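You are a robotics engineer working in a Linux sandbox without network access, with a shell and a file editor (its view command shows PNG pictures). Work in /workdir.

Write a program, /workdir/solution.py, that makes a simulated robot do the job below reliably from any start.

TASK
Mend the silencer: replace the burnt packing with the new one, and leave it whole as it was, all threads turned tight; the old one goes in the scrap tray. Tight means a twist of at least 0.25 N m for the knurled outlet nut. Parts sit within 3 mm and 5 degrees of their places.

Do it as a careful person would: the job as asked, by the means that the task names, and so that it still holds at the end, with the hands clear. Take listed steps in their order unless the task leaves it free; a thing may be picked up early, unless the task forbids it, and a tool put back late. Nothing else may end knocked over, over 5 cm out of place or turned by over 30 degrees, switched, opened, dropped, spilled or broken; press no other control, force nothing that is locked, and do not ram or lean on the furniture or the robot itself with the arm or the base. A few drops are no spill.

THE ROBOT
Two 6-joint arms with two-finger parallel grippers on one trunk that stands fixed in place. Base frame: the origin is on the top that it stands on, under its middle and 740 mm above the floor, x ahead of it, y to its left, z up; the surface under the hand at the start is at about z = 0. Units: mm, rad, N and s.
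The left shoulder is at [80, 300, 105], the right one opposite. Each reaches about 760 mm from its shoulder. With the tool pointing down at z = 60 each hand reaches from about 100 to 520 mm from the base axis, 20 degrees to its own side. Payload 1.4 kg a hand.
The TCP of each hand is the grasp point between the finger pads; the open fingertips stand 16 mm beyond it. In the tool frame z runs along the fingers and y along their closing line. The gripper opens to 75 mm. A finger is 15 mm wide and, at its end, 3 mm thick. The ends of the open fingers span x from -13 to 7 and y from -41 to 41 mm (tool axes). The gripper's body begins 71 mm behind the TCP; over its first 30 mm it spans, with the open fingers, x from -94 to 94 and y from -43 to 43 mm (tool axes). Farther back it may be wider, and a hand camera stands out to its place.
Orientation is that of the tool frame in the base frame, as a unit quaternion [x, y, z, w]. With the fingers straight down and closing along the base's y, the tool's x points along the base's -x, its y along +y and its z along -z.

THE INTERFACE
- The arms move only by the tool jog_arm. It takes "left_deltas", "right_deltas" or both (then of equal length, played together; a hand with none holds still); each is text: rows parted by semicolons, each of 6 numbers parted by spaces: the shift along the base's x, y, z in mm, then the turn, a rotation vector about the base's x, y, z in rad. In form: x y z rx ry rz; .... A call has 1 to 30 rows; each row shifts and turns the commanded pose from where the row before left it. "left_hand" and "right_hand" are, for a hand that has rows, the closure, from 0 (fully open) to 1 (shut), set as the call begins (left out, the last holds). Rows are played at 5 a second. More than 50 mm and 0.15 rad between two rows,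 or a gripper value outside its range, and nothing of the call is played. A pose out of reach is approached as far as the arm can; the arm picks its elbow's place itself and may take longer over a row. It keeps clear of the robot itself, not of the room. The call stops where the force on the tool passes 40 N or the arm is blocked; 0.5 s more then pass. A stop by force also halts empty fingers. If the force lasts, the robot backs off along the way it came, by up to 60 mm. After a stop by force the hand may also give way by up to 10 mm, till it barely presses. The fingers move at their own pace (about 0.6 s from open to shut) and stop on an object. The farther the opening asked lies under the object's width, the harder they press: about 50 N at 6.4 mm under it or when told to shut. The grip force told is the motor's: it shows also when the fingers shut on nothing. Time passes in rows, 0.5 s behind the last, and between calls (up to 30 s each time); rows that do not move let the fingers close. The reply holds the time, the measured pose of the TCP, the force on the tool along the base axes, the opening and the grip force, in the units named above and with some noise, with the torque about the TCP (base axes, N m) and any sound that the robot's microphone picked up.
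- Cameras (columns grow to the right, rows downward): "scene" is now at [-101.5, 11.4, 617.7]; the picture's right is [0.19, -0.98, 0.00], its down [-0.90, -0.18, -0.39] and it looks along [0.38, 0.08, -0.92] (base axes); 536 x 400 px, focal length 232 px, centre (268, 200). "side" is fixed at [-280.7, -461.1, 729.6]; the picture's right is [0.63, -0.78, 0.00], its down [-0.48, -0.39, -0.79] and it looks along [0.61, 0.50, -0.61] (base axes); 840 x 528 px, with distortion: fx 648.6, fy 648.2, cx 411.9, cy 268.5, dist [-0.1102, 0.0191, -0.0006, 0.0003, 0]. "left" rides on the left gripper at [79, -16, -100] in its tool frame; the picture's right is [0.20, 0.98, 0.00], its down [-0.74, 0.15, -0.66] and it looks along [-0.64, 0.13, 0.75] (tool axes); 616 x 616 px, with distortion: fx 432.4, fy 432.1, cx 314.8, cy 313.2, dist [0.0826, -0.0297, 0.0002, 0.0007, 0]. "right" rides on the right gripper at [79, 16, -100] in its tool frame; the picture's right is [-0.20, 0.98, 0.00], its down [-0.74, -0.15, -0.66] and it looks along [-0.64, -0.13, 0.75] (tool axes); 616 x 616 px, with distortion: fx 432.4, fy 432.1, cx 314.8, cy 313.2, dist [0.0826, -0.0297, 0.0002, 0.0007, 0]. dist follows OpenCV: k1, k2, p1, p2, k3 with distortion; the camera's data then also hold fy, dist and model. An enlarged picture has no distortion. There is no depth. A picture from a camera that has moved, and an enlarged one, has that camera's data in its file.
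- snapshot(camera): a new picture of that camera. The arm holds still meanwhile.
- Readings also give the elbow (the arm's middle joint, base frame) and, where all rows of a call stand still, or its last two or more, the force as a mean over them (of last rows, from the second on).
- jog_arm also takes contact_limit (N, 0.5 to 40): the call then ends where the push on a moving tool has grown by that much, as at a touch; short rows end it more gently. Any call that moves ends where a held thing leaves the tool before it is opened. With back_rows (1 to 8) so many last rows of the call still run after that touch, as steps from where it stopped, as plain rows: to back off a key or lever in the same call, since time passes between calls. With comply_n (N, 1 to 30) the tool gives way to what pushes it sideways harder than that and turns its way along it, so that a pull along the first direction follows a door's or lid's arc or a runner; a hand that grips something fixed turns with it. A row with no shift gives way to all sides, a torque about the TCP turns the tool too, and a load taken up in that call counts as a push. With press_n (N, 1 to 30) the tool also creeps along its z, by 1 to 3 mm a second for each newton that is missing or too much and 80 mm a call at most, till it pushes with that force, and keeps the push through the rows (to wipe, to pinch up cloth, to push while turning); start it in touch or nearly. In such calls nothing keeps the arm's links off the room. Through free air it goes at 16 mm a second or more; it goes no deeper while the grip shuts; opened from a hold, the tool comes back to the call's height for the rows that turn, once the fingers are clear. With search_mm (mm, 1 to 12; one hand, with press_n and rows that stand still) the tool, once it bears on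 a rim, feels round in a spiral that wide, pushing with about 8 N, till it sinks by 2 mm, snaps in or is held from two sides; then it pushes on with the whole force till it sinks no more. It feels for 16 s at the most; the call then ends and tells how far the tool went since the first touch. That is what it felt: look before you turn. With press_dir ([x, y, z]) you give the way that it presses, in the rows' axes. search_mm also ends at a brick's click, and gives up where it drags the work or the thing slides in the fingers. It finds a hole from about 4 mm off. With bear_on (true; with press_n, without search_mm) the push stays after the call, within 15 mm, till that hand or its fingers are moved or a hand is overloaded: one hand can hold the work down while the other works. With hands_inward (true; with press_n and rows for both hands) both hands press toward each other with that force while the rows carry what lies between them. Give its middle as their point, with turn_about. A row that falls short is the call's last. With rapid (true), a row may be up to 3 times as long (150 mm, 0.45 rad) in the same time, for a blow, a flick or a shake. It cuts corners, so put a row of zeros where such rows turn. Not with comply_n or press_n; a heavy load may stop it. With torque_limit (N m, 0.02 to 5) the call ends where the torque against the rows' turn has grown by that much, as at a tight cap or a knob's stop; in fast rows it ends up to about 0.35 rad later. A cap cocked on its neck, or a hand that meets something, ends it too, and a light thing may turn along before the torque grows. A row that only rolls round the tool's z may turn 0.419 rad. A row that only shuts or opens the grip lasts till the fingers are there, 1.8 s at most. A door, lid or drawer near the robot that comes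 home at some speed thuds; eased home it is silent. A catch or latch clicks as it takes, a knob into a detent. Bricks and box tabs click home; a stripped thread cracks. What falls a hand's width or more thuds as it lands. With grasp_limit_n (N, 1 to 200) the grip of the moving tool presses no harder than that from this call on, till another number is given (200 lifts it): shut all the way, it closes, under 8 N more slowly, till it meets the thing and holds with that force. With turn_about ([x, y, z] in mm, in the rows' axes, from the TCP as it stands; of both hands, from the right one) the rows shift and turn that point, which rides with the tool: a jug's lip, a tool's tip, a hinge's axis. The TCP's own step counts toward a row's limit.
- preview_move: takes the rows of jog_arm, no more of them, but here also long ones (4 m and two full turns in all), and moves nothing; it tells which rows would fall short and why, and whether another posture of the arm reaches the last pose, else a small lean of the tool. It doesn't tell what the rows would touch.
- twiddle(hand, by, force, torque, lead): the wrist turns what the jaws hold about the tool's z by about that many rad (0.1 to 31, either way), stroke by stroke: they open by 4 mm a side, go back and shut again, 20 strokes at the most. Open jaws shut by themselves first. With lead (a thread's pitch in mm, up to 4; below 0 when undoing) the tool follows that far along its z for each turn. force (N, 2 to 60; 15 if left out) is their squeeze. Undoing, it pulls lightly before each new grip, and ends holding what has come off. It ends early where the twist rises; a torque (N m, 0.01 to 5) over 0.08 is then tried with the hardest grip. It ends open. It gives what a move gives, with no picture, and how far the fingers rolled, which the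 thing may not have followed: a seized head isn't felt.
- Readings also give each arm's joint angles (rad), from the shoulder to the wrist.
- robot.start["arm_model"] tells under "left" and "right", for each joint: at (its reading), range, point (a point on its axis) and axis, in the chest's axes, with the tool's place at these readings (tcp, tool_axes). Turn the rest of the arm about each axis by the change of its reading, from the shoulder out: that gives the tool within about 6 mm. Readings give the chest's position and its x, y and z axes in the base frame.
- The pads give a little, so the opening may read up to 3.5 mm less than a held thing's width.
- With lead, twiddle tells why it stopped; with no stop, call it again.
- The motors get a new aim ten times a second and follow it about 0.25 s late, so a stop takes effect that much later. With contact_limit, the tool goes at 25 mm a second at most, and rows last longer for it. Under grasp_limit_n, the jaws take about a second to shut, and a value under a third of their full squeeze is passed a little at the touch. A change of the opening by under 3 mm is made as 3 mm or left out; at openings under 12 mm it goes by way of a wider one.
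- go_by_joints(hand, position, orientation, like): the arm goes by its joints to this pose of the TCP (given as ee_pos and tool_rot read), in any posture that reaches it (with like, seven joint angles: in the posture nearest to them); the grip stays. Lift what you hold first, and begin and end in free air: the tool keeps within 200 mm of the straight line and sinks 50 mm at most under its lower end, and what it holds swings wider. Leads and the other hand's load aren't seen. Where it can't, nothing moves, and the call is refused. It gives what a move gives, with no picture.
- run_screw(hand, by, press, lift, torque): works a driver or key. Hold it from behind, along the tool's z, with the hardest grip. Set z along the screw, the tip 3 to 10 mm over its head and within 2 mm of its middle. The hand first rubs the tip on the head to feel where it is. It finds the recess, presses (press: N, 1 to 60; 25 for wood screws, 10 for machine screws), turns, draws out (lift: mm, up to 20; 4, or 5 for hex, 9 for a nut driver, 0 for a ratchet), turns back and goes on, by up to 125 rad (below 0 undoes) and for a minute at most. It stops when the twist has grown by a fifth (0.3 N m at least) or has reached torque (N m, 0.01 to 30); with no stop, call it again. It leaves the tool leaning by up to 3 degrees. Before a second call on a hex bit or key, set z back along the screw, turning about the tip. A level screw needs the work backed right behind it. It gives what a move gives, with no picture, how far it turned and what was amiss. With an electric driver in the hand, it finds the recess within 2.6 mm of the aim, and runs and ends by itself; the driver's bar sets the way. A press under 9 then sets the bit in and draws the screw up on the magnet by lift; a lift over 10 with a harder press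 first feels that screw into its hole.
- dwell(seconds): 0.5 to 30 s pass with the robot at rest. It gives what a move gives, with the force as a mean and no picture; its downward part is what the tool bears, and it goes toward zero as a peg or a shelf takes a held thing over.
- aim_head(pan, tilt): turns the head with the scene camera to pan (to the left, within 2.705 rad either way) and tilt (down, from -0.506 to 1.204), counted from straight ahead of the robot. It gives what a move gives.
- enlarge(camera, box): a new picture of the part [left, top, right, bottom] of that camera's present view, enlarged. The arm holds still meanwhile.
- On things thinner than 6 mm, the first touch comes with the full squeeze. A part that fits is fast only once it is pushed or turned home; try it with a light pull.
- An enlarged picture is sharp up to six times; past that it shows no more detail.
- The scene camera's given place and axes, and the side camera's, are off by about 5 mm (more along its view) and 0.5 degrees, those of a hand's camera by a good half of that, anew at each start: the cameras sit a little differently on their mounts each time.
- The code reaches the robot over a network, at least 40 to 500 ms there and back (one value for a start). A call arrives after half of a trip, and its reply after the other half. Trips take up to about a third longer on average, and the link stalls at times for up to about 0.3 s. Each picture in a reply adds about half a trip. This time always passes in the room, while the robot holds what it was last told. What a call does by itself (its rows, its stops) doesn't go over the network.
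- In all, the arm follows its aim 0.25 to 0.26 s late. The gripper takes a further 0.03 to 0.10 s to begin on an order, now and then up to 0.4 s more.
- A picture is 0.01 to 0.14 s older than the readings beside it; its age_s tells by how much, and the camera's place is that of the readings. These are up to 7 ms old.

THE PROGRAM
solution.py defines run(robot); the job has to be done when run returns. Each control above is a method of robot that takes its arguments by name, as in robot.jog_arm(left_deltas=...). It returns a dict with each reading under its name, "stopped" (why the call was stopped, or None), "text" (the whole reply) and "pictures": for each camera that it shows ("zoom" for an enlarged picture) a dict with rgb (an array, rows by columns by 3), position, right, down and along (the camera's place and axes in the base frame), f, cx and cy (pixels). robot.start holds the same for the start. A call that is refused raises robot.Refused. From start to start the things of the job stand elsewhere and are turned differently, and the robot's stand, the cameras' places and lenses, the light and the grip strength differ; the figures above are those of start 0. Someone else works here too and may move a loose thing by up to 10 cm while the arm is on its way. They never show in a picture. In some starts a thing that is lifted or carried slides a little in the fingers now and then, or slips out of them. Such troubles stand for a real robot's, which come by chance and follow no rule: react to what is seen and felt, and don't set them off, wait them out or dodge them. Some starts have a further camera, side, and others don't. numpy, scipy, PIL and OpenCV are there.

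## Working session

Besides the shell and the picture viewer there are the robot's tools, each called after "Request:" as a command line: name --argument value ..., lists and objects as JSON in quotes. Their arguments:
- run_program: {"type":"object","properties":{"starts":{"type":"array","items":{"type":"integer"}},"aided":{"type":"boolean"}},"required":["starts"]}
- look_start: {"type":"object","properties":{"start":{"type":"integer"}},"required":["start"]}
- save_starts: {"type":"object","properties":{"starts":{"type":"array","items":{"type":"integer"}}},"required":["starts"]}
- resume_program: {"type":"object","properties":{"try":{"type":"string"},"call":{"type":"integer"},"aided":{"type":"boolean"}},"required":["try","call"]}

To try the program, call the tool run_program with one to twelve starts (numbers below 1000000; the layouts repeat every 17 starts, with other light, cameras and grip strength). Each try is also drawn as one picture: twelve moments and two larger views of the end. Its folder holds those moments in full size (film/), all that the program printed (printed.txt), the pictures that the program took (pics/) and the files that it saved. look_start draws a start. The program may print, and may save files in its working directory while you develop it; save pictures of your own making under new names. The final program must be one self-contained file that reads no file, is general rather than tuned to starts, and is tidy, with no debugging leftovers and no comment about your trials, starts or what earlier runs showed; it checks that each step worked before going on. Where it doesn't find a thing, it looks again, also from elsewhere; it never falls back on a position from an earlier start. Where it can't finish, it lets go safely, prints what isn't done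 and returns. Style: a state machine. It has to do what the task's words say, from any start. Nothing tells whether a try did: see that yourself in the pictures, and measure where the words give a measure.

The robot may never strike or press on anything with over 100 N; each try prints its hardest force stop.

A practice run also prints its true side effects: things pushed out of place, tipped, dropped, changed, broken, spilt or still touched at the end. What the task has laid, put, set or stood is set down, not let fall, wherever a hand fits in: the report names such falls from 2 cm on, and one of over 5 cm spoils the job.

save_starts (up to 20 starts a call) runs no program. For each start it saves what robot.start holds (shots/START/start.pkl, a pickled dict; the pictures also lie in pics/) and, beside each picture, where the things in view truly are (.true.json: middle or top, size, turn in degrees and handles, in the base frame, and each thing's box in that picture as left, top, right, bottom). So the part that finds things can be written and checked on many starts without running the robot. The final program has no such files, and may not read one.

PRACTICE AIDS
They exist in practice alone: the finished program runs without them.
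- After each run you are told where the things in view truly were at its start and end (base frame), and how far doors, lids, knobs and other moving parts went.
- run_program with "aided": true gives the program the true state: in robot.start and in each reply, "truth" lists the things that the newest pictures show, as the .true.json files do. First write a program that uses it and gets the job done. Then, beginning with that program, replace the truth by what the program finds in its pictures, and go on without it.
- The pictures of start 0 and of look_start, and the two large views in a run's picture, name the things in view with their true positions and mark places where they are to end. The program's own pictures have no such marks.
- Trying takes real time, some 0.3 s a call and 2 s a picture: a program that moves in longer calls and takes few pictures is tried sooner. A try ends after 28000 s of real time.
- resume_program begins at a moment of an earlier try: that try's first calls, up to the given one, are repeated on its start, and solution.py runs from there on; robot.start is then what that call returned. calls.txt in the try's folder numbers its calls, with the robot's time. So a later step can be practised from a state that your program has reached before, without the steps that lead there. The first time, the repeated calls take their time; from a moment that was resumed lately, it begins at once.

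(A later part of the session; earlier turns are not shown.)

View /workdir/view/a.png

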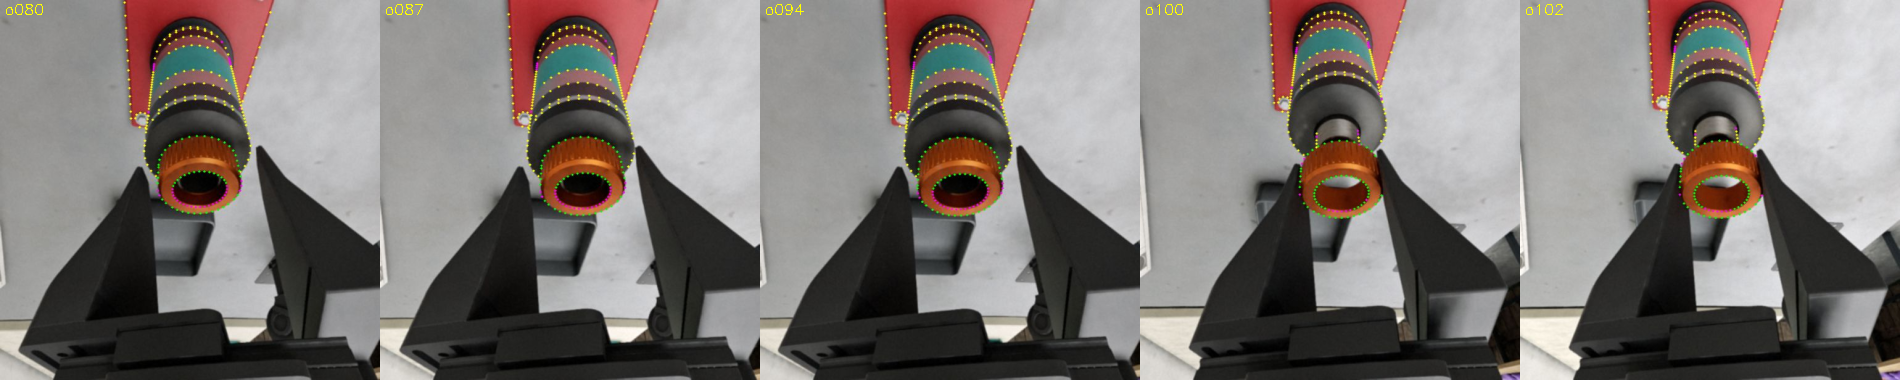

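```bash
cd /workdir && ls && cat build.sh && wc -l src/*.py && cat src/10_geometry.py src/20_shapes.py
```

```text
build.sh
dev
mont.py
pics
runs
shots
solution.py
src
start0
view
#!/bin/bash
# ./build.sh [dev files] -> solution.py
cd /workdir; cat src/*.py "$@" > solution.py; python3 -c "compile(open('solution.py').read(),'s','exec')" && wc -l solution.py
  183 src/10_geometry.py
  239 src/20_shapes.py
  213 src/30_vision.py
  156 src/40_arm.py
  223 src/50_scene.py
  154 src/60_plan.py
  149 src/70_hands.py
  104 src/80_job.py
 1421 total
"""Mend the silencer: swap the burnt packing for the new one and close it up again.

Lengths are mm, angles rad, poses 4 x 4 matrices in the base frame.  Every
thing is found by fitting the edges of its known shape to pictures.  The same
fits, made on the bolted-down fixture, calibrate the arms as the job goes on.
"""
from dataclasses import dataclass, field

import cv2
import numpy as np
from scipy.spatial.transform import Rotation

X, Y, Z = np.eye(3)
DEG = np.pi / 180


class Trouble(Exception):
    """A step did not work; the job looks again and goes on from what it sees."""


# ------------------------------------------------------------------ geometry

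def length(v):
    return np.linalg.norm(v, axis=-1)


def unit(v):
    return v / (length(v)[..., None] + 1e-12)


def shift(offset):
    offset = np.asarray(offset, float)
    pose = np.broadcast_to(np.eye(4), offset.shape[:-1] + (4, 4)).copy()
    pose[..., :3, 3] = offset
    return pose


def turn(vector):
    vector = np.asarray(vector, float)
    pose = shift(np.zeros_like(vector))
    matrices = Rotation.from_rotvec(vector.reshape(-1, 3)).as_matrix()
    pose[..., :3, :3] = matrices.reshape(vector.shape + (3,))
    return pose


def spin(axis, angle):
    return turn(np.multiply.outer(angle, axis))


def apply(pose, points):
    return points @ np.swapaxes(pose[..., :3, :3], -1, -2) + pose[..., None, :3, 3]


def inverse(pose):
    return np.linalg.inv(pose)


def place(pose):
    return pose[..., :3, 3]


def nudged(pose, step):
    """The pose shifted and turned about its own origin, along the base axes."""
    moved = turn(step[..., 3:]) @ pose
    moved[..., :3, 3] = place(pose) + step[..., :3]
    return moved


def difference(pose, origin):
    """The step that nudges origin into pose."""
    offset = place(pose) - place(origin)
    matrices = pose[..., :3, :3] @ np.swapaxes(origin[..., :3, :3], -1, -2)
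    rotation = Rotation.from_matrix(matrices.reshape(-1, 3, 3)).as_rotvec()
    return np.concatenate([offset, rotation.reshape(offset.shape)], -1)


def line(start, end):
    return nudged(start, np.linspace(0, 1, 9)[1:, None] * difference(end, start))


def paced(poses, mm, rad):
    """The path through poses in steps of at most this size, starting and ending gently."""
    steps = difference(poses[1:], poses[:-1])
    sizes = np.maximum(length(steps[:, :3]) / mm, length(steps[:, 3:]) / rad) + 1e-6
    marks = np.r_[0, np.cumsum(sizes)]
    phases = np.linspace(0, np.pi, int(marks[-1] * np.pi / 2) + 2)[1:]
    where = np.interp(marks[-1] * (1 - np.cos(phases)) / 2, marks, np.arange(len(poses)))
    index = np.minimum(where.astype(int), len(steps) - 1)
    return nudged(poses[index], steps[index] * (where - index)[:, None])


def spread(shifts, turns, frame=np.eye(4)):
    """Covariance of a pose from standard deviations in mm and degrees along a frame's axes."""
    root = np.kron(np.eye(2), frame[:3, :3]) * np.r_[np.ones(3) * shifts, np.ones(3) * turns * DEG]
    return root @ root.T


def axis_angle(a, b):
    return np.arccos(np.clip(a @ b, -1, 1))


def aligned(pose, axis):
    """The pose turned the shortest way so that its z lies along axis."""
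    own = pose[:3, 2]
    return nudged(pose, np.r_[0 * Z, unit(np.cross(own, axis)) * axis_angle(own, axis)])


def tool_pose(point, heading, tilt):
    """Fingers down, then swung up by tilt so that they point towards heading."""
    return shift(point) @ spin(Z, heading) @ spin(Y, np.pi - np.asarray(tilt))


class Chain:
    """Closed-form kinematics of one arm: yaw, three pitches, side swing, roll."""

    AXES = (Z, Y, Y, Y, X, Z)

    def __init__(self, model, chest):
        joints = [0, 1, 3, 4, 5, 6]
        points = np.array(model["point"])[joints] + chest
        axes = np.array(model["axis"])[joints]
        tool_axes = np.array(model["tool_axes"])
        wrist = points[5] + axes[5] * ((points[4] - points[5]) @ axes[5])
        self.foot = points[0] * (X + Y)
        self.shoulder = np.array([length((points[1] - self.foot)[:2]), 0, points[1, 2]])
        self.links = length(np.diff([*points[1:4], wrist], axis=0))
        self.reach = tool_axes @ (model["tcp"] + chest - wrist) * (X + Z)
        tool = shift(model["tcp"] + chest)
        tool[:3, :3] = tool_axes.T
        now = self.joints(tool)
        senses = [axis @ frame[:3, :3] @ own for axis, frame, own in zip(axes, self.frames(now), self.AXES)]
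        travel = (np.array(model["range"]) - np.array(model["at"])[:, None])[joints]
        self.limits = np.sort(now[:, None] + travel * np.sign(senses)[:, None], axis=1)

    def frames(self, q):
        """Frames of the six joints and, last, of the tool."""
        offsets = [self.foot, self.shoulder, *np.outer(self.links, Z), 0 * Z]
        frame, frames = np.eye(4), []
        for k, axis in enumerate(self.AXES):
            frame = frame @ shift(offsets[k]) @ spin(axis, q[..., k])
            frames.append(frame)
        return frames + [frame @ shift(self.reach)]

    def pose(self, q):
        return self.frames(q)[-1]

    def joints(self, pose):
        """Joint angles for a tool pose; NaN where it is out of reach."""
        wrist = place(pose @ shift(-self.reach)) - self.foot
        yaw = np.arctan2(wrist[..., 1], wrist[..., 0])
        local = spin(Z, -yaw) @ pose
        pitch = np.pi - np.arctan2(local[..., 0, 2], -local[..., 2, 2])
        swing = -np.arcsin(np.clip(local[..., 1, 2], -1, 1))
        roll = np.arctan2(local[..., 1, 0], local[..., 1, 1])
        upper, fore, last = self.links
        out = np.hypot(wrist[..., 0], wrist[..., 1]) - self.shoulder[0] - last * np.sin(pitch)
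        up = wrist[..., 2] - self.shoulder[2] - last * np.cos(pitch)
        cosine = (out ** 2 + up ** 2 - upper ** 2 - fore ** 2) / (2 * upper * fore)
        elbow = np.arccos(np.where(np.abs(cosine) < 1, cosine, np.nan))
        lean = np.arctan2(out, up) - np.arctan2(fore * np.sin(elbow), upper + fore * np.cos(elbow))
        return np.stack([yaw, lean, elbow, pitch - lean - elbow, swing, roll], -1)

    def margin(self, q):
        """How far the joints are from their nearest limit."""
        room = np.minimum(q - self.limits[:, 0], self.limits[:, 1] - q).min(-1)
        return np.nan_to_num(room, nan=-1.0)

    def gravity(self, q):
        """Rough torque of the arm's weight on each joint, in N m."""
        frames = self.frames(q)
        masses = [(2, 1.2, place(frames[2] @ shift(-Z * self.links[0] / 2))),
                  (3, 1.0, place(frames[3] @ shift(-Z * self.links[1] / 2))),
                  (4, 0.6, place(frames[4])),
                  (6, 0.9, place(frames[6] @ shift([-35, 0, -85])))]
        torque = np.zeros(np.shape(q))
        for k, axis in enumerate(self.AXES):
            for carriers, mass, centre in masses:
                if k < carriers:
                    moment = np.cross(centre - place(frames[k]), -Z) * mass * 9.81e-3
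                    torque[..., k] += (moment * (frames[k][..., :3, :3] @ axis)).sum(-1)
        return torque


# -------------------------------------------------------------------- shapes

# How the colour changes on crossing an edge into a paint; the shorter, the more any change will do.
PAINTS = {"red": (1, -1, 0), "teal": (-1, 1, 0), "orange": (0.9, 0.1, -1),
          "dark": (-0.5, -0.5, -0.5), "white": (0.2, 0.2, 0.2), "pale": (0, 0, 0)}


def circle(count):
    angles = np.arange(count) * 2 * np.pi / count
    return np.c_[np.cos(angles), np.sin(angles), 0 * angles]


def edges(points, along, inward, paint):
    """Edge samples as rows of point, tangent, direction into the paint, colour change."""
    columns = np.broadcast_arrays(points, along, inward, np.array(PAINTS[paint], float))
    return np.hstack(columns).reshape(-1, 12)


def line_edges(start, end, inward, paint, count):
    steps = (np.arange(count)[:, None] + 0.5) / count
    return edges(start + (end - start) * steps, unit(end - start), inward, paint)


def box_distance(points, centre, half):
    outside = np.abs(points - centre) - half
    return length(np.maximum(outside, 0)) + np.minimum(outside.max(-1), 0)


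def clearance(points, solids, horizon=80):
    """Distance from each point to the nearest of the (shape, pose) pairs, up to horizon."""
    flat = points.reshape(-1, 3)
    nearest = np.full(len(flat), float(horizon))
    for shape, pose in solids:
        local = (flat - place(pose)) @ pose[:3, :3]
        near = np.einsum("ij,ij->i", local, local) < (shape.span + horizon) ** 2
        nearest[near] = np.minimum(nearest[near], shape.distance(local[near]))
    return nearest.reshape(points.shape[:-1])


class Box:
    def __init__(self, *half):
        self.half, self.span = np.array(half), length(half)

    def distance(self, points):
        return box_distance(points, 0, self.half)


class Rod:
    """All points within a radius of a line segment."""

    def __init__(self, start, end, radius):
        self.start, self.way, self.radius = np.array(start), np.subtract(end, start), radius
        self.span = max(length(start), length(end)) + radius

    def distance(self, points):
        share = np.clip((points - self.start) @ self.way / (self.way @ self.way), 0, 1)
        return length(points - self.start - share[:, None] * self.way) - self.radius


class Lathe:
    """A turned part: (radius, height, paint of the next face) from bottom to top."""

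    def __init__(self, *profile):
        self.corners = np.array([corner[:2] for corner in profile], float)
        self.paints = [corner[2] for corner in profile]
        self.faces = np.diff(self.corners, axis=0)
        self.normals = unit(self.faces[:, ::-1] * [1, -1])
        self.radius = self.corners[:, 0].max()
        self.bottom, self.top = self.corners[0, 1], self.corners[-1, 1]
        self.span = length(self.corners).max()

    def distance(self, points):
        radial, height = np.hypot(points[..., 0], points[..., 1]), points[..., 2]
        best = np.full(radial.shape, np.inf)
        for (r0, z0), (r1, z1) in zip(self.corners, self.corners[1:]):
            if z1 - z0 > 0.01:
                radius = np.interp(height, (z0, z1), (r0, r1))
                beyond = np.maximum(z0 - height, height - z1)
                inside = np.maximum(radial - radius, np.maximum(self.bottom - height, height - self.top))
                outside = np.hypot(np.maximum(radial - radius, 0), np.maximum(beyond, 0))
                best = np.minimum(best, np.where(outside > 0, outside, inside))
        return best

    def points(self):
        heights = np.linspace(self.bottom, self.top, int((self.top - self.bottom) / 18) + 2)
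        rims = [circle(12) * self.radius + Z * height for height in heights]
        return np.vstack([*rims, circle(6) * self.radius / 2 + Z * self.bottom])

    def edges(self, eye):
        return np.vstack([*self.rings(eye), *self.flanks(eye)])

    def rings(self, eye):
        out = circle(36)
        along = np.cross(Z, out)
        for k in range(1, len(self.faces)):
            points = out * self.corners[k, 0] + Z * self.corners[k, 1]
            sight = unit(eye - points)
            normals = [out * n[0] + Z * n[1] for n in self.normals[k - 1:k + 1]]
            facing = [(normal * sight).sum(1) for normal in normals]
            paints = self.paints[k - 1:k + 1]
            if self.faces[k - 1] @ self.normals[k] > 0.01:
                for seen in (0, 1):
                    rim = (facing[seen] > 0) & (facing[1 - seen] <= 0)
                    yield edges(points, along, -normals[0] - normals[1], paints[seen])[rim]
            if paints[0] != paints[1]:
                side = int(list(PAINTS).index(paints[1]) < list(PAINTS).index(paints[0]))
                face = unit(self.faces[k - 1 + side]) * (2 * side - 1)
                crease = np.minimum(*facing) > 0.25
                yield edges(points, along, out * face[0] + Z * face[1], paints[side])[crease]

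    def flanks(self, eye):
        bearing, away = np.arctan2(eye[1], eye[0]), np.hypot(eye[0], eye[1])
        for k, (corner, face, normal) in enumerate(zip(self.corners, self.faces, self.normals)):
            if face[1] < 5:
                continue
            cosine = (corner[0] + normal[1] / normal[0] * (corner[1] - eye[2])) / max(away, 1e-6)
            if abs(cosine) < 1:
                for angle in bearing + np.arccos(cosine) * np.array([1, -1]):
                    out = np.array([np.cos(angle), np.sin(angle), 0])
                    start, end = (out * r + Z * z for r, z in self.corners[k:k + 2])
                    yield line_edges(start, end, -out, self.paints[k], int(face[1] / 3))


def slab_edges(eye, half, bottom, top, corner, paint):
    """Outline of a flat rectangular thing seen from above, short of its corners."""
    for out in (X, -X, Y, -Y):
        along = np.cross(Z, out)
        middle = out * (np.abs(out[:2]) @ half)
        near = (eye - middle) @ out > 0
        middle = middle + Z * (bottom if near else top)
        arm = along * (np.abs(along[:2]) @ half - corner)
        yield line_edges(middle - arm, middle + arm, -out + (Z if near else -Z), paint, 16)


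class Fixture:
    """The red plate with its bolts, the boss and the threaded core tube."""

    HALF = np.array([49.7, 64.7])
    BOLT = np.array([38.9, 53.9, 6.5])
    CORE_TOP = 131.0
    BOSS = Lathe((0, 5, "pale"), (33, 5, "pale"), (33, 8, "pale"), (29, 8, "pale"), (29, 14, "pale"),
                 (26.5, 14, "pale"), (26.5, 24, "pale"), (0, 24, "pale"))
    CORE = Lathe((0, 24, "pale"), (12, 24, "pale"), (12, 129.5, "pale"), (10.7, CORE_TOP, "pale"),
                 (0, CORE_TOP, "pale"))
    span = 135

    def distance(self, points):
        plate = box_distance(points, 2.5 * Z, np.r_[self.HALF, 2.5])
        bolts = box_distance(np.abs(points), self.BOLT, np.array([5, 5, 4]))
        return np.minimum.reduce([plate, bolts, self.BOSS.distance(points), self.CORE.distance(points)])

    def edges(self, eye):
        found = [*slab_edges(eye, self.HALF, 2.2, 4.8, 5, "red"), self.CORE.edges(eye)]
        out = circle(10)
        for signs in ([1, 1, 1], [1, -1, 1], [-1, 1, 1], [-1, -1, 1]):
            points = self.BOLT * signs + out * 6.7
            front = (unit(eye - points) * out).sum(1) > -0.2
            found.append(edges(points, np.cross(Z, out), out, "red")[front])
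        return np.vstack(found)


class Tray:
    HALF = np.array([65.0, 85.0])
    FLOOR, RIM = 4.0, 35.0
    span = 115

    def distance(self, points):
        solid = box_distance(points, Z * self.RIM / 2, np.r_[self.HALF, self.RIM / 2])
        hollow = box_distance(points, Z * (self.FLOOR + 500), np.r_[self.HALF - 4, 500])
        return np.maximum(solid, -hollow)

    def edges(self, eye):
        return np.vstack(list(slab_edges(eye, self.HALF - 0.5, 2, self.RIM - 0.5, 16, "dark")))


@dataclass
class Gripper:
    """Fingers and body of a hand, in its tool frame."""

    opening: float

    # Corners of a finger's pad along its far edge, and of its back along the near edge.
    FAR = np.array([[6.1, 0, 16], [-4.6, 0, 16], [-15.6, 0, 4], [-25.2, 0, -10], [-33.1, 0, -22], [-40.9, 0, -33]])
    NEAR = np.array([[6.1, 2.8, 16], [7.3, 4.4, 2], [6.8, 6.8, -10], [8.5, 10.8, -25], [8.3, 17.5, -40]])
    BODY = np.array([-42.0, 0, -86]), np.array([50.0, 68, 16])
    span = 160

    def finger(self, depth):
        """Far edge and thickness of a finger at this depth along the tool."""
        far = np.interp(depth, [-71, *self.FAR[:0:-1, 2]], [-75, *self.FAR[:0:-1, 0]])
        return far, np.interp(depth, [-55, *self.NEAR[::-1, 2]], [25, *self.NEAR[::-1, 1]])

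    def distance(self, points):
        x, y, z = points[..., 0], np.abs(points[..., 1]) - self.opening / 2, points[..., 2]
        far, thick = self.finger(z)
        fingers = np.maximum.reduce([x - 8, far - x, -y, y - thick, z - 16, -71 - z])
        return np.minimum(fingers, box_distance(points, *self.BODY))

    def edges(self, _eye):
        lines = [(a, b, (1, 1, -1)) for a, b in zip(self.FAR, self.FAR[1:])]
        lines += [(a, b, (-0.3, -1, 0)) for a, b in zip(self.NEAR, self.NEAR[1:])]
        pad = Y * self.opening / 2
        return np.vstack([line_edges((a + pad) * flip, (b + pad) * flip, inward * flip, "dark", 5)
                          for a, b, inward in lines for flip in (X + Y + Z, X - Y + Z)])

    def finger_points(self):
        points = []
        for depth in (16, 4, -10, -25, -40, -55):
            far, thick = self.finger(depth)
            for x in np.linspace(far, 6.5, int((7 - far) / 20) + 2):
                points += [(x, side * (self.opening / 2 + y), depth) for side in (1, -1) for y in (0, thick)]
        return np.array(points)

    def body_points(self):
        centre, half = self.BODY
        face = np.stack(np.meshgrid(np.linspace(-1, 1, 6), np.linspace(-1, 1, 7), 1), -1).reshape(-1, 3)
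        back = face[np.abs(face[:, :2]).max(1) == 1][::2] - 2 * Z
        return centre + half * np.vstack([face, back])


def banded_can(*end):
    heights = (-45, -42, -29.9, -15.8, 15.8, 29.9, 42)
    paints = ("pale", "dark", "pale", "teal", "pale", "dark", "pale")
    return Lathe((0, -45, "dark"), (27, -45, "pale"), *[(29.05, z, p) for z, p in zip(heights, paints)], *end)


def packing(paint):
    return Lathe((0, -35, "dark"), (14.5, -35, paint), (22.7, -35, paint), (25.5, -32, paint),
                 (25.5, 32, paint), (22.7, 35, paint), (14.5, 35, "dark"), (0, 35, "dark"))


CAN = banded_can((29.05, 45, "pale"), (27, 45, "dark"), (0, 45, "dark"))
CAPPED_CAN = banded_can((29.05, 45, "dark"), (28.9, 53, "dark"), (17, 57, "dark"), (0, 57, "dark"))
NUT = Lathe((0, -8.3, "dark"), (13.3, -8.3, "orange"), (19.8, -8.3, "orange"), (20.4, -7.7, "orange"),
            (20.4, 6.8, "orange"), (19, 8.3, "orange"), (13.3, 8.3, "dark"), (0, 8.3, "dark"))
CAP = Lathe((0, -10, "dark"), (26.5, -10, "dark"), (26.5, -2, "dark"), (28.9, -2, "dark"),
            (28.9, 6, "dark"), (17, 10, "dark"), (0, 10, "dark"))
```

```bash
cd /workdir && cat src/30_vision.py src/40_arm.py
```

```text
# -------------------------------------------------------------------- vision

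class View:
    """A picture, white-balanced, with the camera that took it."""

    def __init__(self, picture):
        self.told = shift(picture["position"])
        axes = np.array([picture["right"], picture["down"], picture["along"]], float).T
        self.told[:3, :3] = Rotation.from_matrix(axes).as_matrix()
        self.pose = self.told
        self.focal = np.array([picture["f"], picture.get("fy", picture["f"])], float)
        self.centre = np.array([picture["cx"], picture["cy"]], float)
        self.lens = np.array(picture.get("dist", np.zeros(5)), float)
        rgb = np.asarray(picture["rgb"], np.float32)
        self.size = np.array(rgb.shape[1::-1])
        pixels = rgb[::4, ::4].reshape(-1, 3)
        grey = pixels[(np.ptp(pixels, axis=1) < 0.25 * pixels.max(1)) & (pixels.min(1) > 50)]
        cast = np.median(grey / grey.mean(1, keepdims=True), axis=0) if len(grey) > 50 else 1
        self.rgb = cv2.GaussianBlur(rgb / cast, (0, 0), 0.7)

    @property
    def eye(self):
        return place(self.pose)

    def project(self, points):
        local = (points - self.eye) @ self.pose[:3, :3]
        flat = local[..., :2] / np.maximum(local[..., 2:], 1e-3)
        k1, k2, p1, p2, k3 = self.lens
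        x, y = flat[..., 0], flat[..., 1]
        r2 = np.minimum(x * x + y * y, 1.5)
        gain = 1 + r2 * (k1 + r2 * (k2 + r2 * k3))
        bent = [x * gain + 2 * p1 * x * y + p2 * (r2 + 2 * x * x),
                y * gain + 2 * p2 * x * y + p1 * (r2 + 2 * y * y)]
        return np.stack(bent, -1) * self.focal + self.centre

    def shows(self, pixels, border=3):
        return ((pixels > border) & (pixels < self.size - 1 - border)).all(-1)

    def scale(self, point):
        """Pixels per mm at this point."""
        return self.focal[0] / max((point - self.eye) @ self.pose[:3, 2], 40)

    def colours(self, pixels, image=None):
        flat = np.clip(pixels, -50, 3000).reshape(len(pixels), -1, 2).astype(np.float32)
        image = self.rgb if image is None else image
        found = cv2.remap(image, flat, None, cv2.INTER_LINEAR, borderMode=cv2.BORDER_REPLICATE)
        return found.reshape(pixels.shape[:-1] + image.shape[2:])

    def sight_lines(self, points):
        """Samples along the lines from these points to the camera, dense at both ends."""
        way = self.eye - points
        away = length(way)
        near_point = np.minimum(np.linspace(3, 135, 34)[:, None], away - 30)
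        near_eye = np.maximum(away - np.linspace(40, 150, 20)[:, None], 3)
        return points + unit(way) * np.vstack([near_point, near_eye])[..., None]


class Outline:
    """The edges of a rigid group of shapes that a view should show."""

    def __init__(self, view, group, pose, screens=()):
        own = [(shape, pose @ offset) for shape, offset in group]
        rows = []
        for shape, at in own:
            samples = shape.edges(apply(inverse(at), view.eye[None])[0]).reshape(-1, 4, 3)
            samples[:, :3] = samples[:, :3] @ at[:3, :3].T
            samples[:, 0] += place(at)
            rows.append(samples)
        samples = np.vstack(rows)
        samples = samples[view.shows(view.project(samples[:, 0]))]
        probes = np.vstack([samples[None, :, 0], view.sight_lines(samples[:, 0])])
        hidden = clearance(probes[1:], screens, 1).min(0) < 0.5
        if not isinstance(group[0][0], Gripper):
            hidden |= clearance(probes, own, 1).min(0) < -1
        self.view, self.pose = view, pose
        self.points, self.along, self.inward, self.hue = samples[~hidden].swapaxes(0, 1)
        self.pixels = view.project(self.points)
        self.tangent = unit(view.project(self.points + 0.1 * self.along) - self.pixels)
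        normal = self.tangent[:, ::-1] * [1, -1]
        side = ((view.project(self.points + 0.1 * self.inward) - self.pixels) * normal).sum(1)
        self.normal = normal * np.where(side < 0, -1, 1)[:, None]

    def contrast(self, inner, outer):
        """How strongly these colour pairs change in the way that each edge should."""
        change = (inner - outer) / (60 + (inner + outer).mean(-1, keepdims=True) / 2)
        leeway = np.maximum(0.8 - length(self.hue), 0)
        return (change * self.hue[:, None]).sum(-1) + leeway[:, None] * length(change)

    def best_shifts(self, reach, count):
        """Shifts in mm, up to reach pixels across the picture, where the edges find most support."""
        scale = self.view.scale(place(self.pose))
        stride = max(2.0, reach / 24)
        line = np.arange(-reach, reach + 1, stride)
        grid = np.stack(np.meshgrid(line, line), -1).reshape(-1, 2)
        soft = cv2.GaussianBlur(self.view.rgb, (0, 0), 0.5 * stride)
        across = self.normal[:, None] * stride
        at = self.pixels[:, None] + grid
        contrast = self.contrast(self.view.colours(at + across, soft), self.view.colours(at - across, soft))
        support = np.tanh(np.maximum(contrast, 0) / 0.25).mean(0)
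        for _ in range(count):
            best = grid[support.argmax()]
            support[length(grid - best) < 3 * stride] = -1
            yield self.view.pose[:3, :2] @ best / scale

    def match(self, reach):
        """Offset in pixels of the likeliest edge along each normal, and whether there is one."""
        line = np.arange(-reach - 2, reach + 2.1, 0.5)
        at = self.pixels[:, None] + self.normal[:, None] * line[:, None]
        colours = sum(self.view.colours(at + self.tangent[:, None] * s) for s in (-1.5, 0, 1.5)) / 3
        contrast, line = self.contrast(colours[:, 4:], colours[:, :-4]), line[2:-2]
        before, peak, after = contrast[:, :-2], contrast[:, 1:-1], contrast[:, 2:]
        strength = np.where((peak >= before) & (peak > after), np.maximum(peak, 0), 0)
        best = (np.sqrt(strength) * np.exp(-(line[1:-1] / reach) ** 2)).argmax(1)
        before, peak, after, strength = (a[np.arange(len(best)), best] for a in (before, peak, after, strength))
        fine = 0.25 * (before - after) / np.minimum(before - 2 * peak + after, -1e-6)
        return line[best + 1] + np.clip(fine, -0.5, 0.5), strength > 0.045

    def slopes(self):
        """How far each edge moves along its normal for each component of a nudge."""
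        lever = self.points - place(self.pose)
        motions = [np.broadcast_to(axis, lever.shape) for axis in np.eye(3)]
        motions += [np.cross(axis, lever) for axis in np.eye(3)]
        moved = self.view.project(self.points + 1e-3 * np.array(motions))
        return ((moved - self.pixels) * self.normal).sum(-1).T / 1e-3

    def doubt(self, covariance):
        """How many pixels the edges may be off, given this doubt about the pose."""
        slopes = self.slopes()
        return 2.5 * np.sqrt(np.percentile(((slopes @ covariance) * slopes).sum(1), 80))


@dataclass
class Fit:
    pose: np.ndarray
    covariance: np.ndarray
    score: float = 0.0  # the share of the expected edges that is there
    count: int = 0

    @property
    def merit(self):
        return self.score * self.count / (self.count + 20)


def refine(view, group, start, prior, covariance, screens, reaches):
    """Gauss-Newton on the edges, from start, with a Gaussian belief about the pose."""
    pose, belief = start, np.linalg.inv(covariance)
    fit = Fit(start, covariance)
    for reach in reaches:
        outline = Outline(view, group, pose, screens)
        if len(outline.points) < 12:
            return Fit(start, covariance)
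        offsets, found = outline.match(reach)
        slopes, error, step = outline.slopes(), difference(pose, prior), np.zeros(6)
        for width in (0.5 * reach, 0.3 * reach, 0.2 * reach, 0.2 * reach):
            misses = offsets - slopes @ step
            weights = found / (1 + (misses / width) ** 2) ** 1.5 / (0.5 * reach) ** 2
            information = (slopes.T * weights) @ slopes + belief
            step = np.linalg.solve(information, (slopes.T * weights) @ offsets - belief @ error)
        pose = nudged(pose, step)
        tolerance = max(1.0, 0.45 * view.scale(place(pose)))
        score = np.mean(found & (np.abs(offsets - slopes @ step) < tolerance))
        fit = Fit(pose, np.linalg.inv(information), float(score), len(found))
    return fit


def fit_pose(view, group, guesses, covariance, screens=()):
    """The best fit of a group of shapes that lies, within covariance, at one of the guesses."""
    rough = []
    for guess in guesses:
        outline = Outline(view, group, guess, screens)
        if len(outline.points) < 12:
            continue
        doubt = outline.doubt(covariance)
        shifts = [0 * Z] if doubt < 12 or len(guesses) < 3 else []
        if doubt >= 12:
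            shifts += outline.best_shifts(min(doubt, 150), 3 if len(guesses) < 3 else 2)
        reaches = np.geomspace(np.clip(doubt, 4, 14), 3, 4)
        rough += [(refine(view, group, shift(offset) @ guess, guess, covariance, screens, reaches), guess)
                  for offset in shifts]
    rough.sort(key=lambda pair: -pair[0].merit)
    fine = [refine(view, group, fit.pose, guess, covariance, screens, (6, 4, 3, 2.5, 2.5))
            for fit, guess in rough[:3]]
    return max(fine, key=lambda fit: fit.merit, default=Fit(guesses[0], covariance))


class Belief:
    """The unknown errors behind a camera's pose, learnt from sights of known things."""

    def __init__(self, mean, deviations):
        self.mean = np.array(mean, float)
        self.covariance = np.diag(np.square(deviations))

    def slopes(self, camera, pose):
        """How a thing at pose seems displaced per unit of each error; camera maps errors to poses."""
        others = camera(self.mean + 1e-4 * np.eye(len(self.mean)))
        return difference(camera(self.mean) @ inverse(others) @ pose, pose).T / 1e-4

    def learn(self, view, camera, group, pose, screens=()):
        """Kalman update from a group known to be at pose; the view's pose is put right."""
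        view.pose = camera(self.mean)
        slopes = self.slopes(camera, pose)
        expected = slopes @ self.covariance @ slopes.T + spread(0.3, 0.1)
        fit = fit_pose(view, group, [pose], expected, screens)
        surprise = difference(fit.pose, pose)
        if fit.score < 0.5 or fit.count < 30 or surprise @ np.linalg.solve(expected, surprise) > 100:
            return False
        gain = self.covariance @ slopes.T @ np.linalg.inv(expected)
        self.mean = self.mean + gain @ surprise
        self.covariance = self.covariance - gain @ (expected - fit.covariance) @ gain.T
        view.pose = camera(self.mean)
        return True


# ---------------------------------------------------------------------- arms

class Arm:
    """One arm with its hand and camera, moved by true poses rather than by its readings."""

    WIDEST = 75.0
    OFFSETS, FLEX, FOOT, MOUNT = slice(0, 6), slice(6, 12), slice(12, 15), slice(15, 21)

    def __init__(self, robot, side):
        self.robot, self.side = robot, side
        self.chain = Chain(robot.start["arm_model"][side], np.array(robot.start["chest position"]))
        flex = np.array([0, 0.1, 0.1, 0.3, 0.3, 0.3]) * DEG
        self.belief = Belief(np.r_[np.zeros(6), flex, np.zeros(9)],
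                             np.r_[[1.5 * DEG] * 6, flex + 1e-6, 8, 8, 1.5, [2.5] * 3, [0.3 * DEG] * 3])
        self.read(robot.start)
        self.aim, self.sag = self.reading, np.zeros(6)
        self.part, self.grip = None, None  # what it holds, and that part's pose in the tool frame
        self.last_seen = self.chain.joints(self.reading)
        view = View(robot.start["pictures"][side])
        self.nominal_mount = inverse(self.reading) @ view.told
        self.learn_mount(view)

    def read(self, reply):
        self.reading = shift(reply[self.side + "_ee_pos"])
        self.reading[:3, :3] = Rotation.from_quat(reply[self.side + "_tool_rot"]).as_matrix()
        self.width = reply[self.side + "_width"]
        self.torque = np.array(reply[self.side + "_torque"])

    # Calibration: joint offsets, bending under weight, place of the foot, seat of the camera.

    def true_pose(self, errors):
        q = self.chain.joints(self.reading) + errors[..., self.OFFSETS]
        return shift(errors[..., self.FOOT]) @ self.chain.pose(q + self.chain.gravity(q) * errors[..., self.FLEX])

    def mount(self, errors):
        return nudged(self.nominal_mount, errors[..., self.MOUNT])

    def camera(self, errors):
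        return self.true_pose(errors) @ self.mount(errors)

    @property
    def pose(self):
        return self.true_pose(self.belief.mean)

    def joints(self, pose):
        return self.chain.joints(shift(-self.belief.mean[self.FOOT]) @ pose)

    def frames(self, q):
        return [shift(self.belief.mean[self.FOOT]) @ frame for frame in self.chain.frames(q)]

    def joint_readings(self, q):
        straight = q
        for _ in range(2):
            straight = q - self.chain.gravity(straight) * self.belief.mean[self.FLEX]
        return straight - self.belief.mean[self.OFFSETS]

    def margin(self, q):
        known = np.isfinite(q).all(-1)
        return np.where(known, self.chain.margin(self.joint_readings(np.nan_to_num(q))), -1.0)

    def learn_mount(self, view):
        self.belief.learn(view, self.mount, [(Gripper(self.width), np.eye(4))], np.eye(4))

    def look(self):
        """A picture from the hand; the way gone since the last one adds doubt about the joints."""
        view = View(self.robot.snapshot(camera=self.side)["pictures"][self.side])
        self.reading = view.told @ inverse(self.nominal_mount)
        q = self.chain.joints(self.reading)
        drift = (0.02 * DEG) ** 2 + (0.1 * DEG) ** 2 * np.abs(q - self.last_seen)
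        self.belief.covariance[self.OFFSETS, self.OFFSETS] += np.diag(drift)
        self.last_seen = q
        view.pose = self.camera(self.belief.mean)
        return view

    # Motion.

    def jog(self, steps, closure=None, **options):
        """Play rows; returns why the call ended early, or None."""
        options[self.side + "_deltas"] = ";".join(" ".join(f"{v:.5f}" for v in step) for step in steps)
        if closure is not None:
            options[self.side + "_hand"] = closure
        reply = self.robot.jog_arm(**options)
        self.read(reply)
        stop = reply["stopped"] or next((key for key in reply if "out of reach" in key), None)
        for step in steps:
            self.aim = nudged(self.aim, step)
        if stop:
            self.aim = self.reading
        return stop

    def follow(self, poses, pace=1.0, **options):
        """Go along true poses, allowing for the last known sag; returns why it stopped, or None."""
        q = self.joints(np.array(poses))
        if not np.isfinite(q).all():
            raise Trouble(f"the {self.side} arm cannot reach that far")
        aims = nudged(self.chain.pose(self.joint_readings(q)), self.sag)
        aims = paced(np.vstack([[self.aim], aims]), 45 * pace, 0.14 * pace)
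        steps = difference(aims, np.vstack([[self.aim], aims[:-1]]))
        for first in range(0, len(steps), 30):
            stop = self.jog(steps[first:first + 30], **options)
            if stop:
                return stop
        return None

    def move(self, poses, pace=1.0):
        stop = self.follow(poses, pace)
        if stop:
            raise Trouble(f"the {self.side} arm stopped: {stop}")

    def reach(self, pose, pace, tolerance=1.5):
        """Straight to the pose, making up for how far the soft joints rest from their aim."""
        for _ in range(3):
            self.sag = difference(self.aim, self.reading)
            self.move(line(self.pose, pose), pace)
            miss = difference(pose, self.pose)
            if length(miss[:3]) < tolerance and length(miss[3:]) < 0.6 * tolerance * DEG:
                return

    def shut(self, force):
        self.jog(np.zeros((2, 6)), 1.0, grasp_limit_n=force)

    def open(self, opening=WIDEST):
        self.part = None
        self.jog(np.zeros((1, 6)), 1 - opening / self.WIDEST)

    # The room that the arm takes up.

    def hand_solids(self):
        held = [(self.part.shape, self.pose @ self.grip)] if self.part else []
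        return [(Gripper(self.width), self.pose), *held]

    def foot_solids(self):
        foot = shift(self.chain.foot + self.belief.mean[self.FOOT])
        return [(Rod(0 * Z, 110 * Z, 58), foot), (Box(38, 102, 12), foot)]

    def solids(self):
        """The whole arm as it stands, generously."""
        frames = self.frames(self.joints(self.pose))
        corners = [place(frame) for frame in frames[:5]] + [place(frames[6] @ shift([-40, 0, -80]))]
        radii = (70, 55, 55, 70, 75)
        rods = [Rod(a, b, radius) for a, b, radius in zip(corners, corners[1:], radii)]
        rods.append(Rod(place(self.pose), place(self.camera(self.belief.mean)), 50))
        return [(rod, np.eye(4)) for rod in rods] + self.foot_solids() + self.hand_solids()

    def room(self, q, opening, solids):
        """Clearance of the fingers, and of the rest of the arm, from the solids."""
        frames, gripper = self.frames(q), Gripper(opening)
        tool, lens = frames[6], place(self.nominal_mount)
        balls = np.array([[*lens + [8, 0, -8], 20], [40, lens[1], -110, 8], [-44, 0, -125, 35], [-44, 0, -166, 70]])
        forearm = np.stack([place(frames[3]), (place(frames[2]) + place(frames[3])) / 2], -2)
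        body = np.minimum.reduce([clearance(apply(tool, gripper.body_points()), solids, 30).min(-1),
                                  (clearance(apply(tool, balls[:, :3]), solids, 100) - balls[:, 3]).min(-1),
                                  clearance(forearm, solids).min(-1) - 50])
        return clearance(apply(tool, gripper.finger_points()), solids, 30).min(-1), body
```

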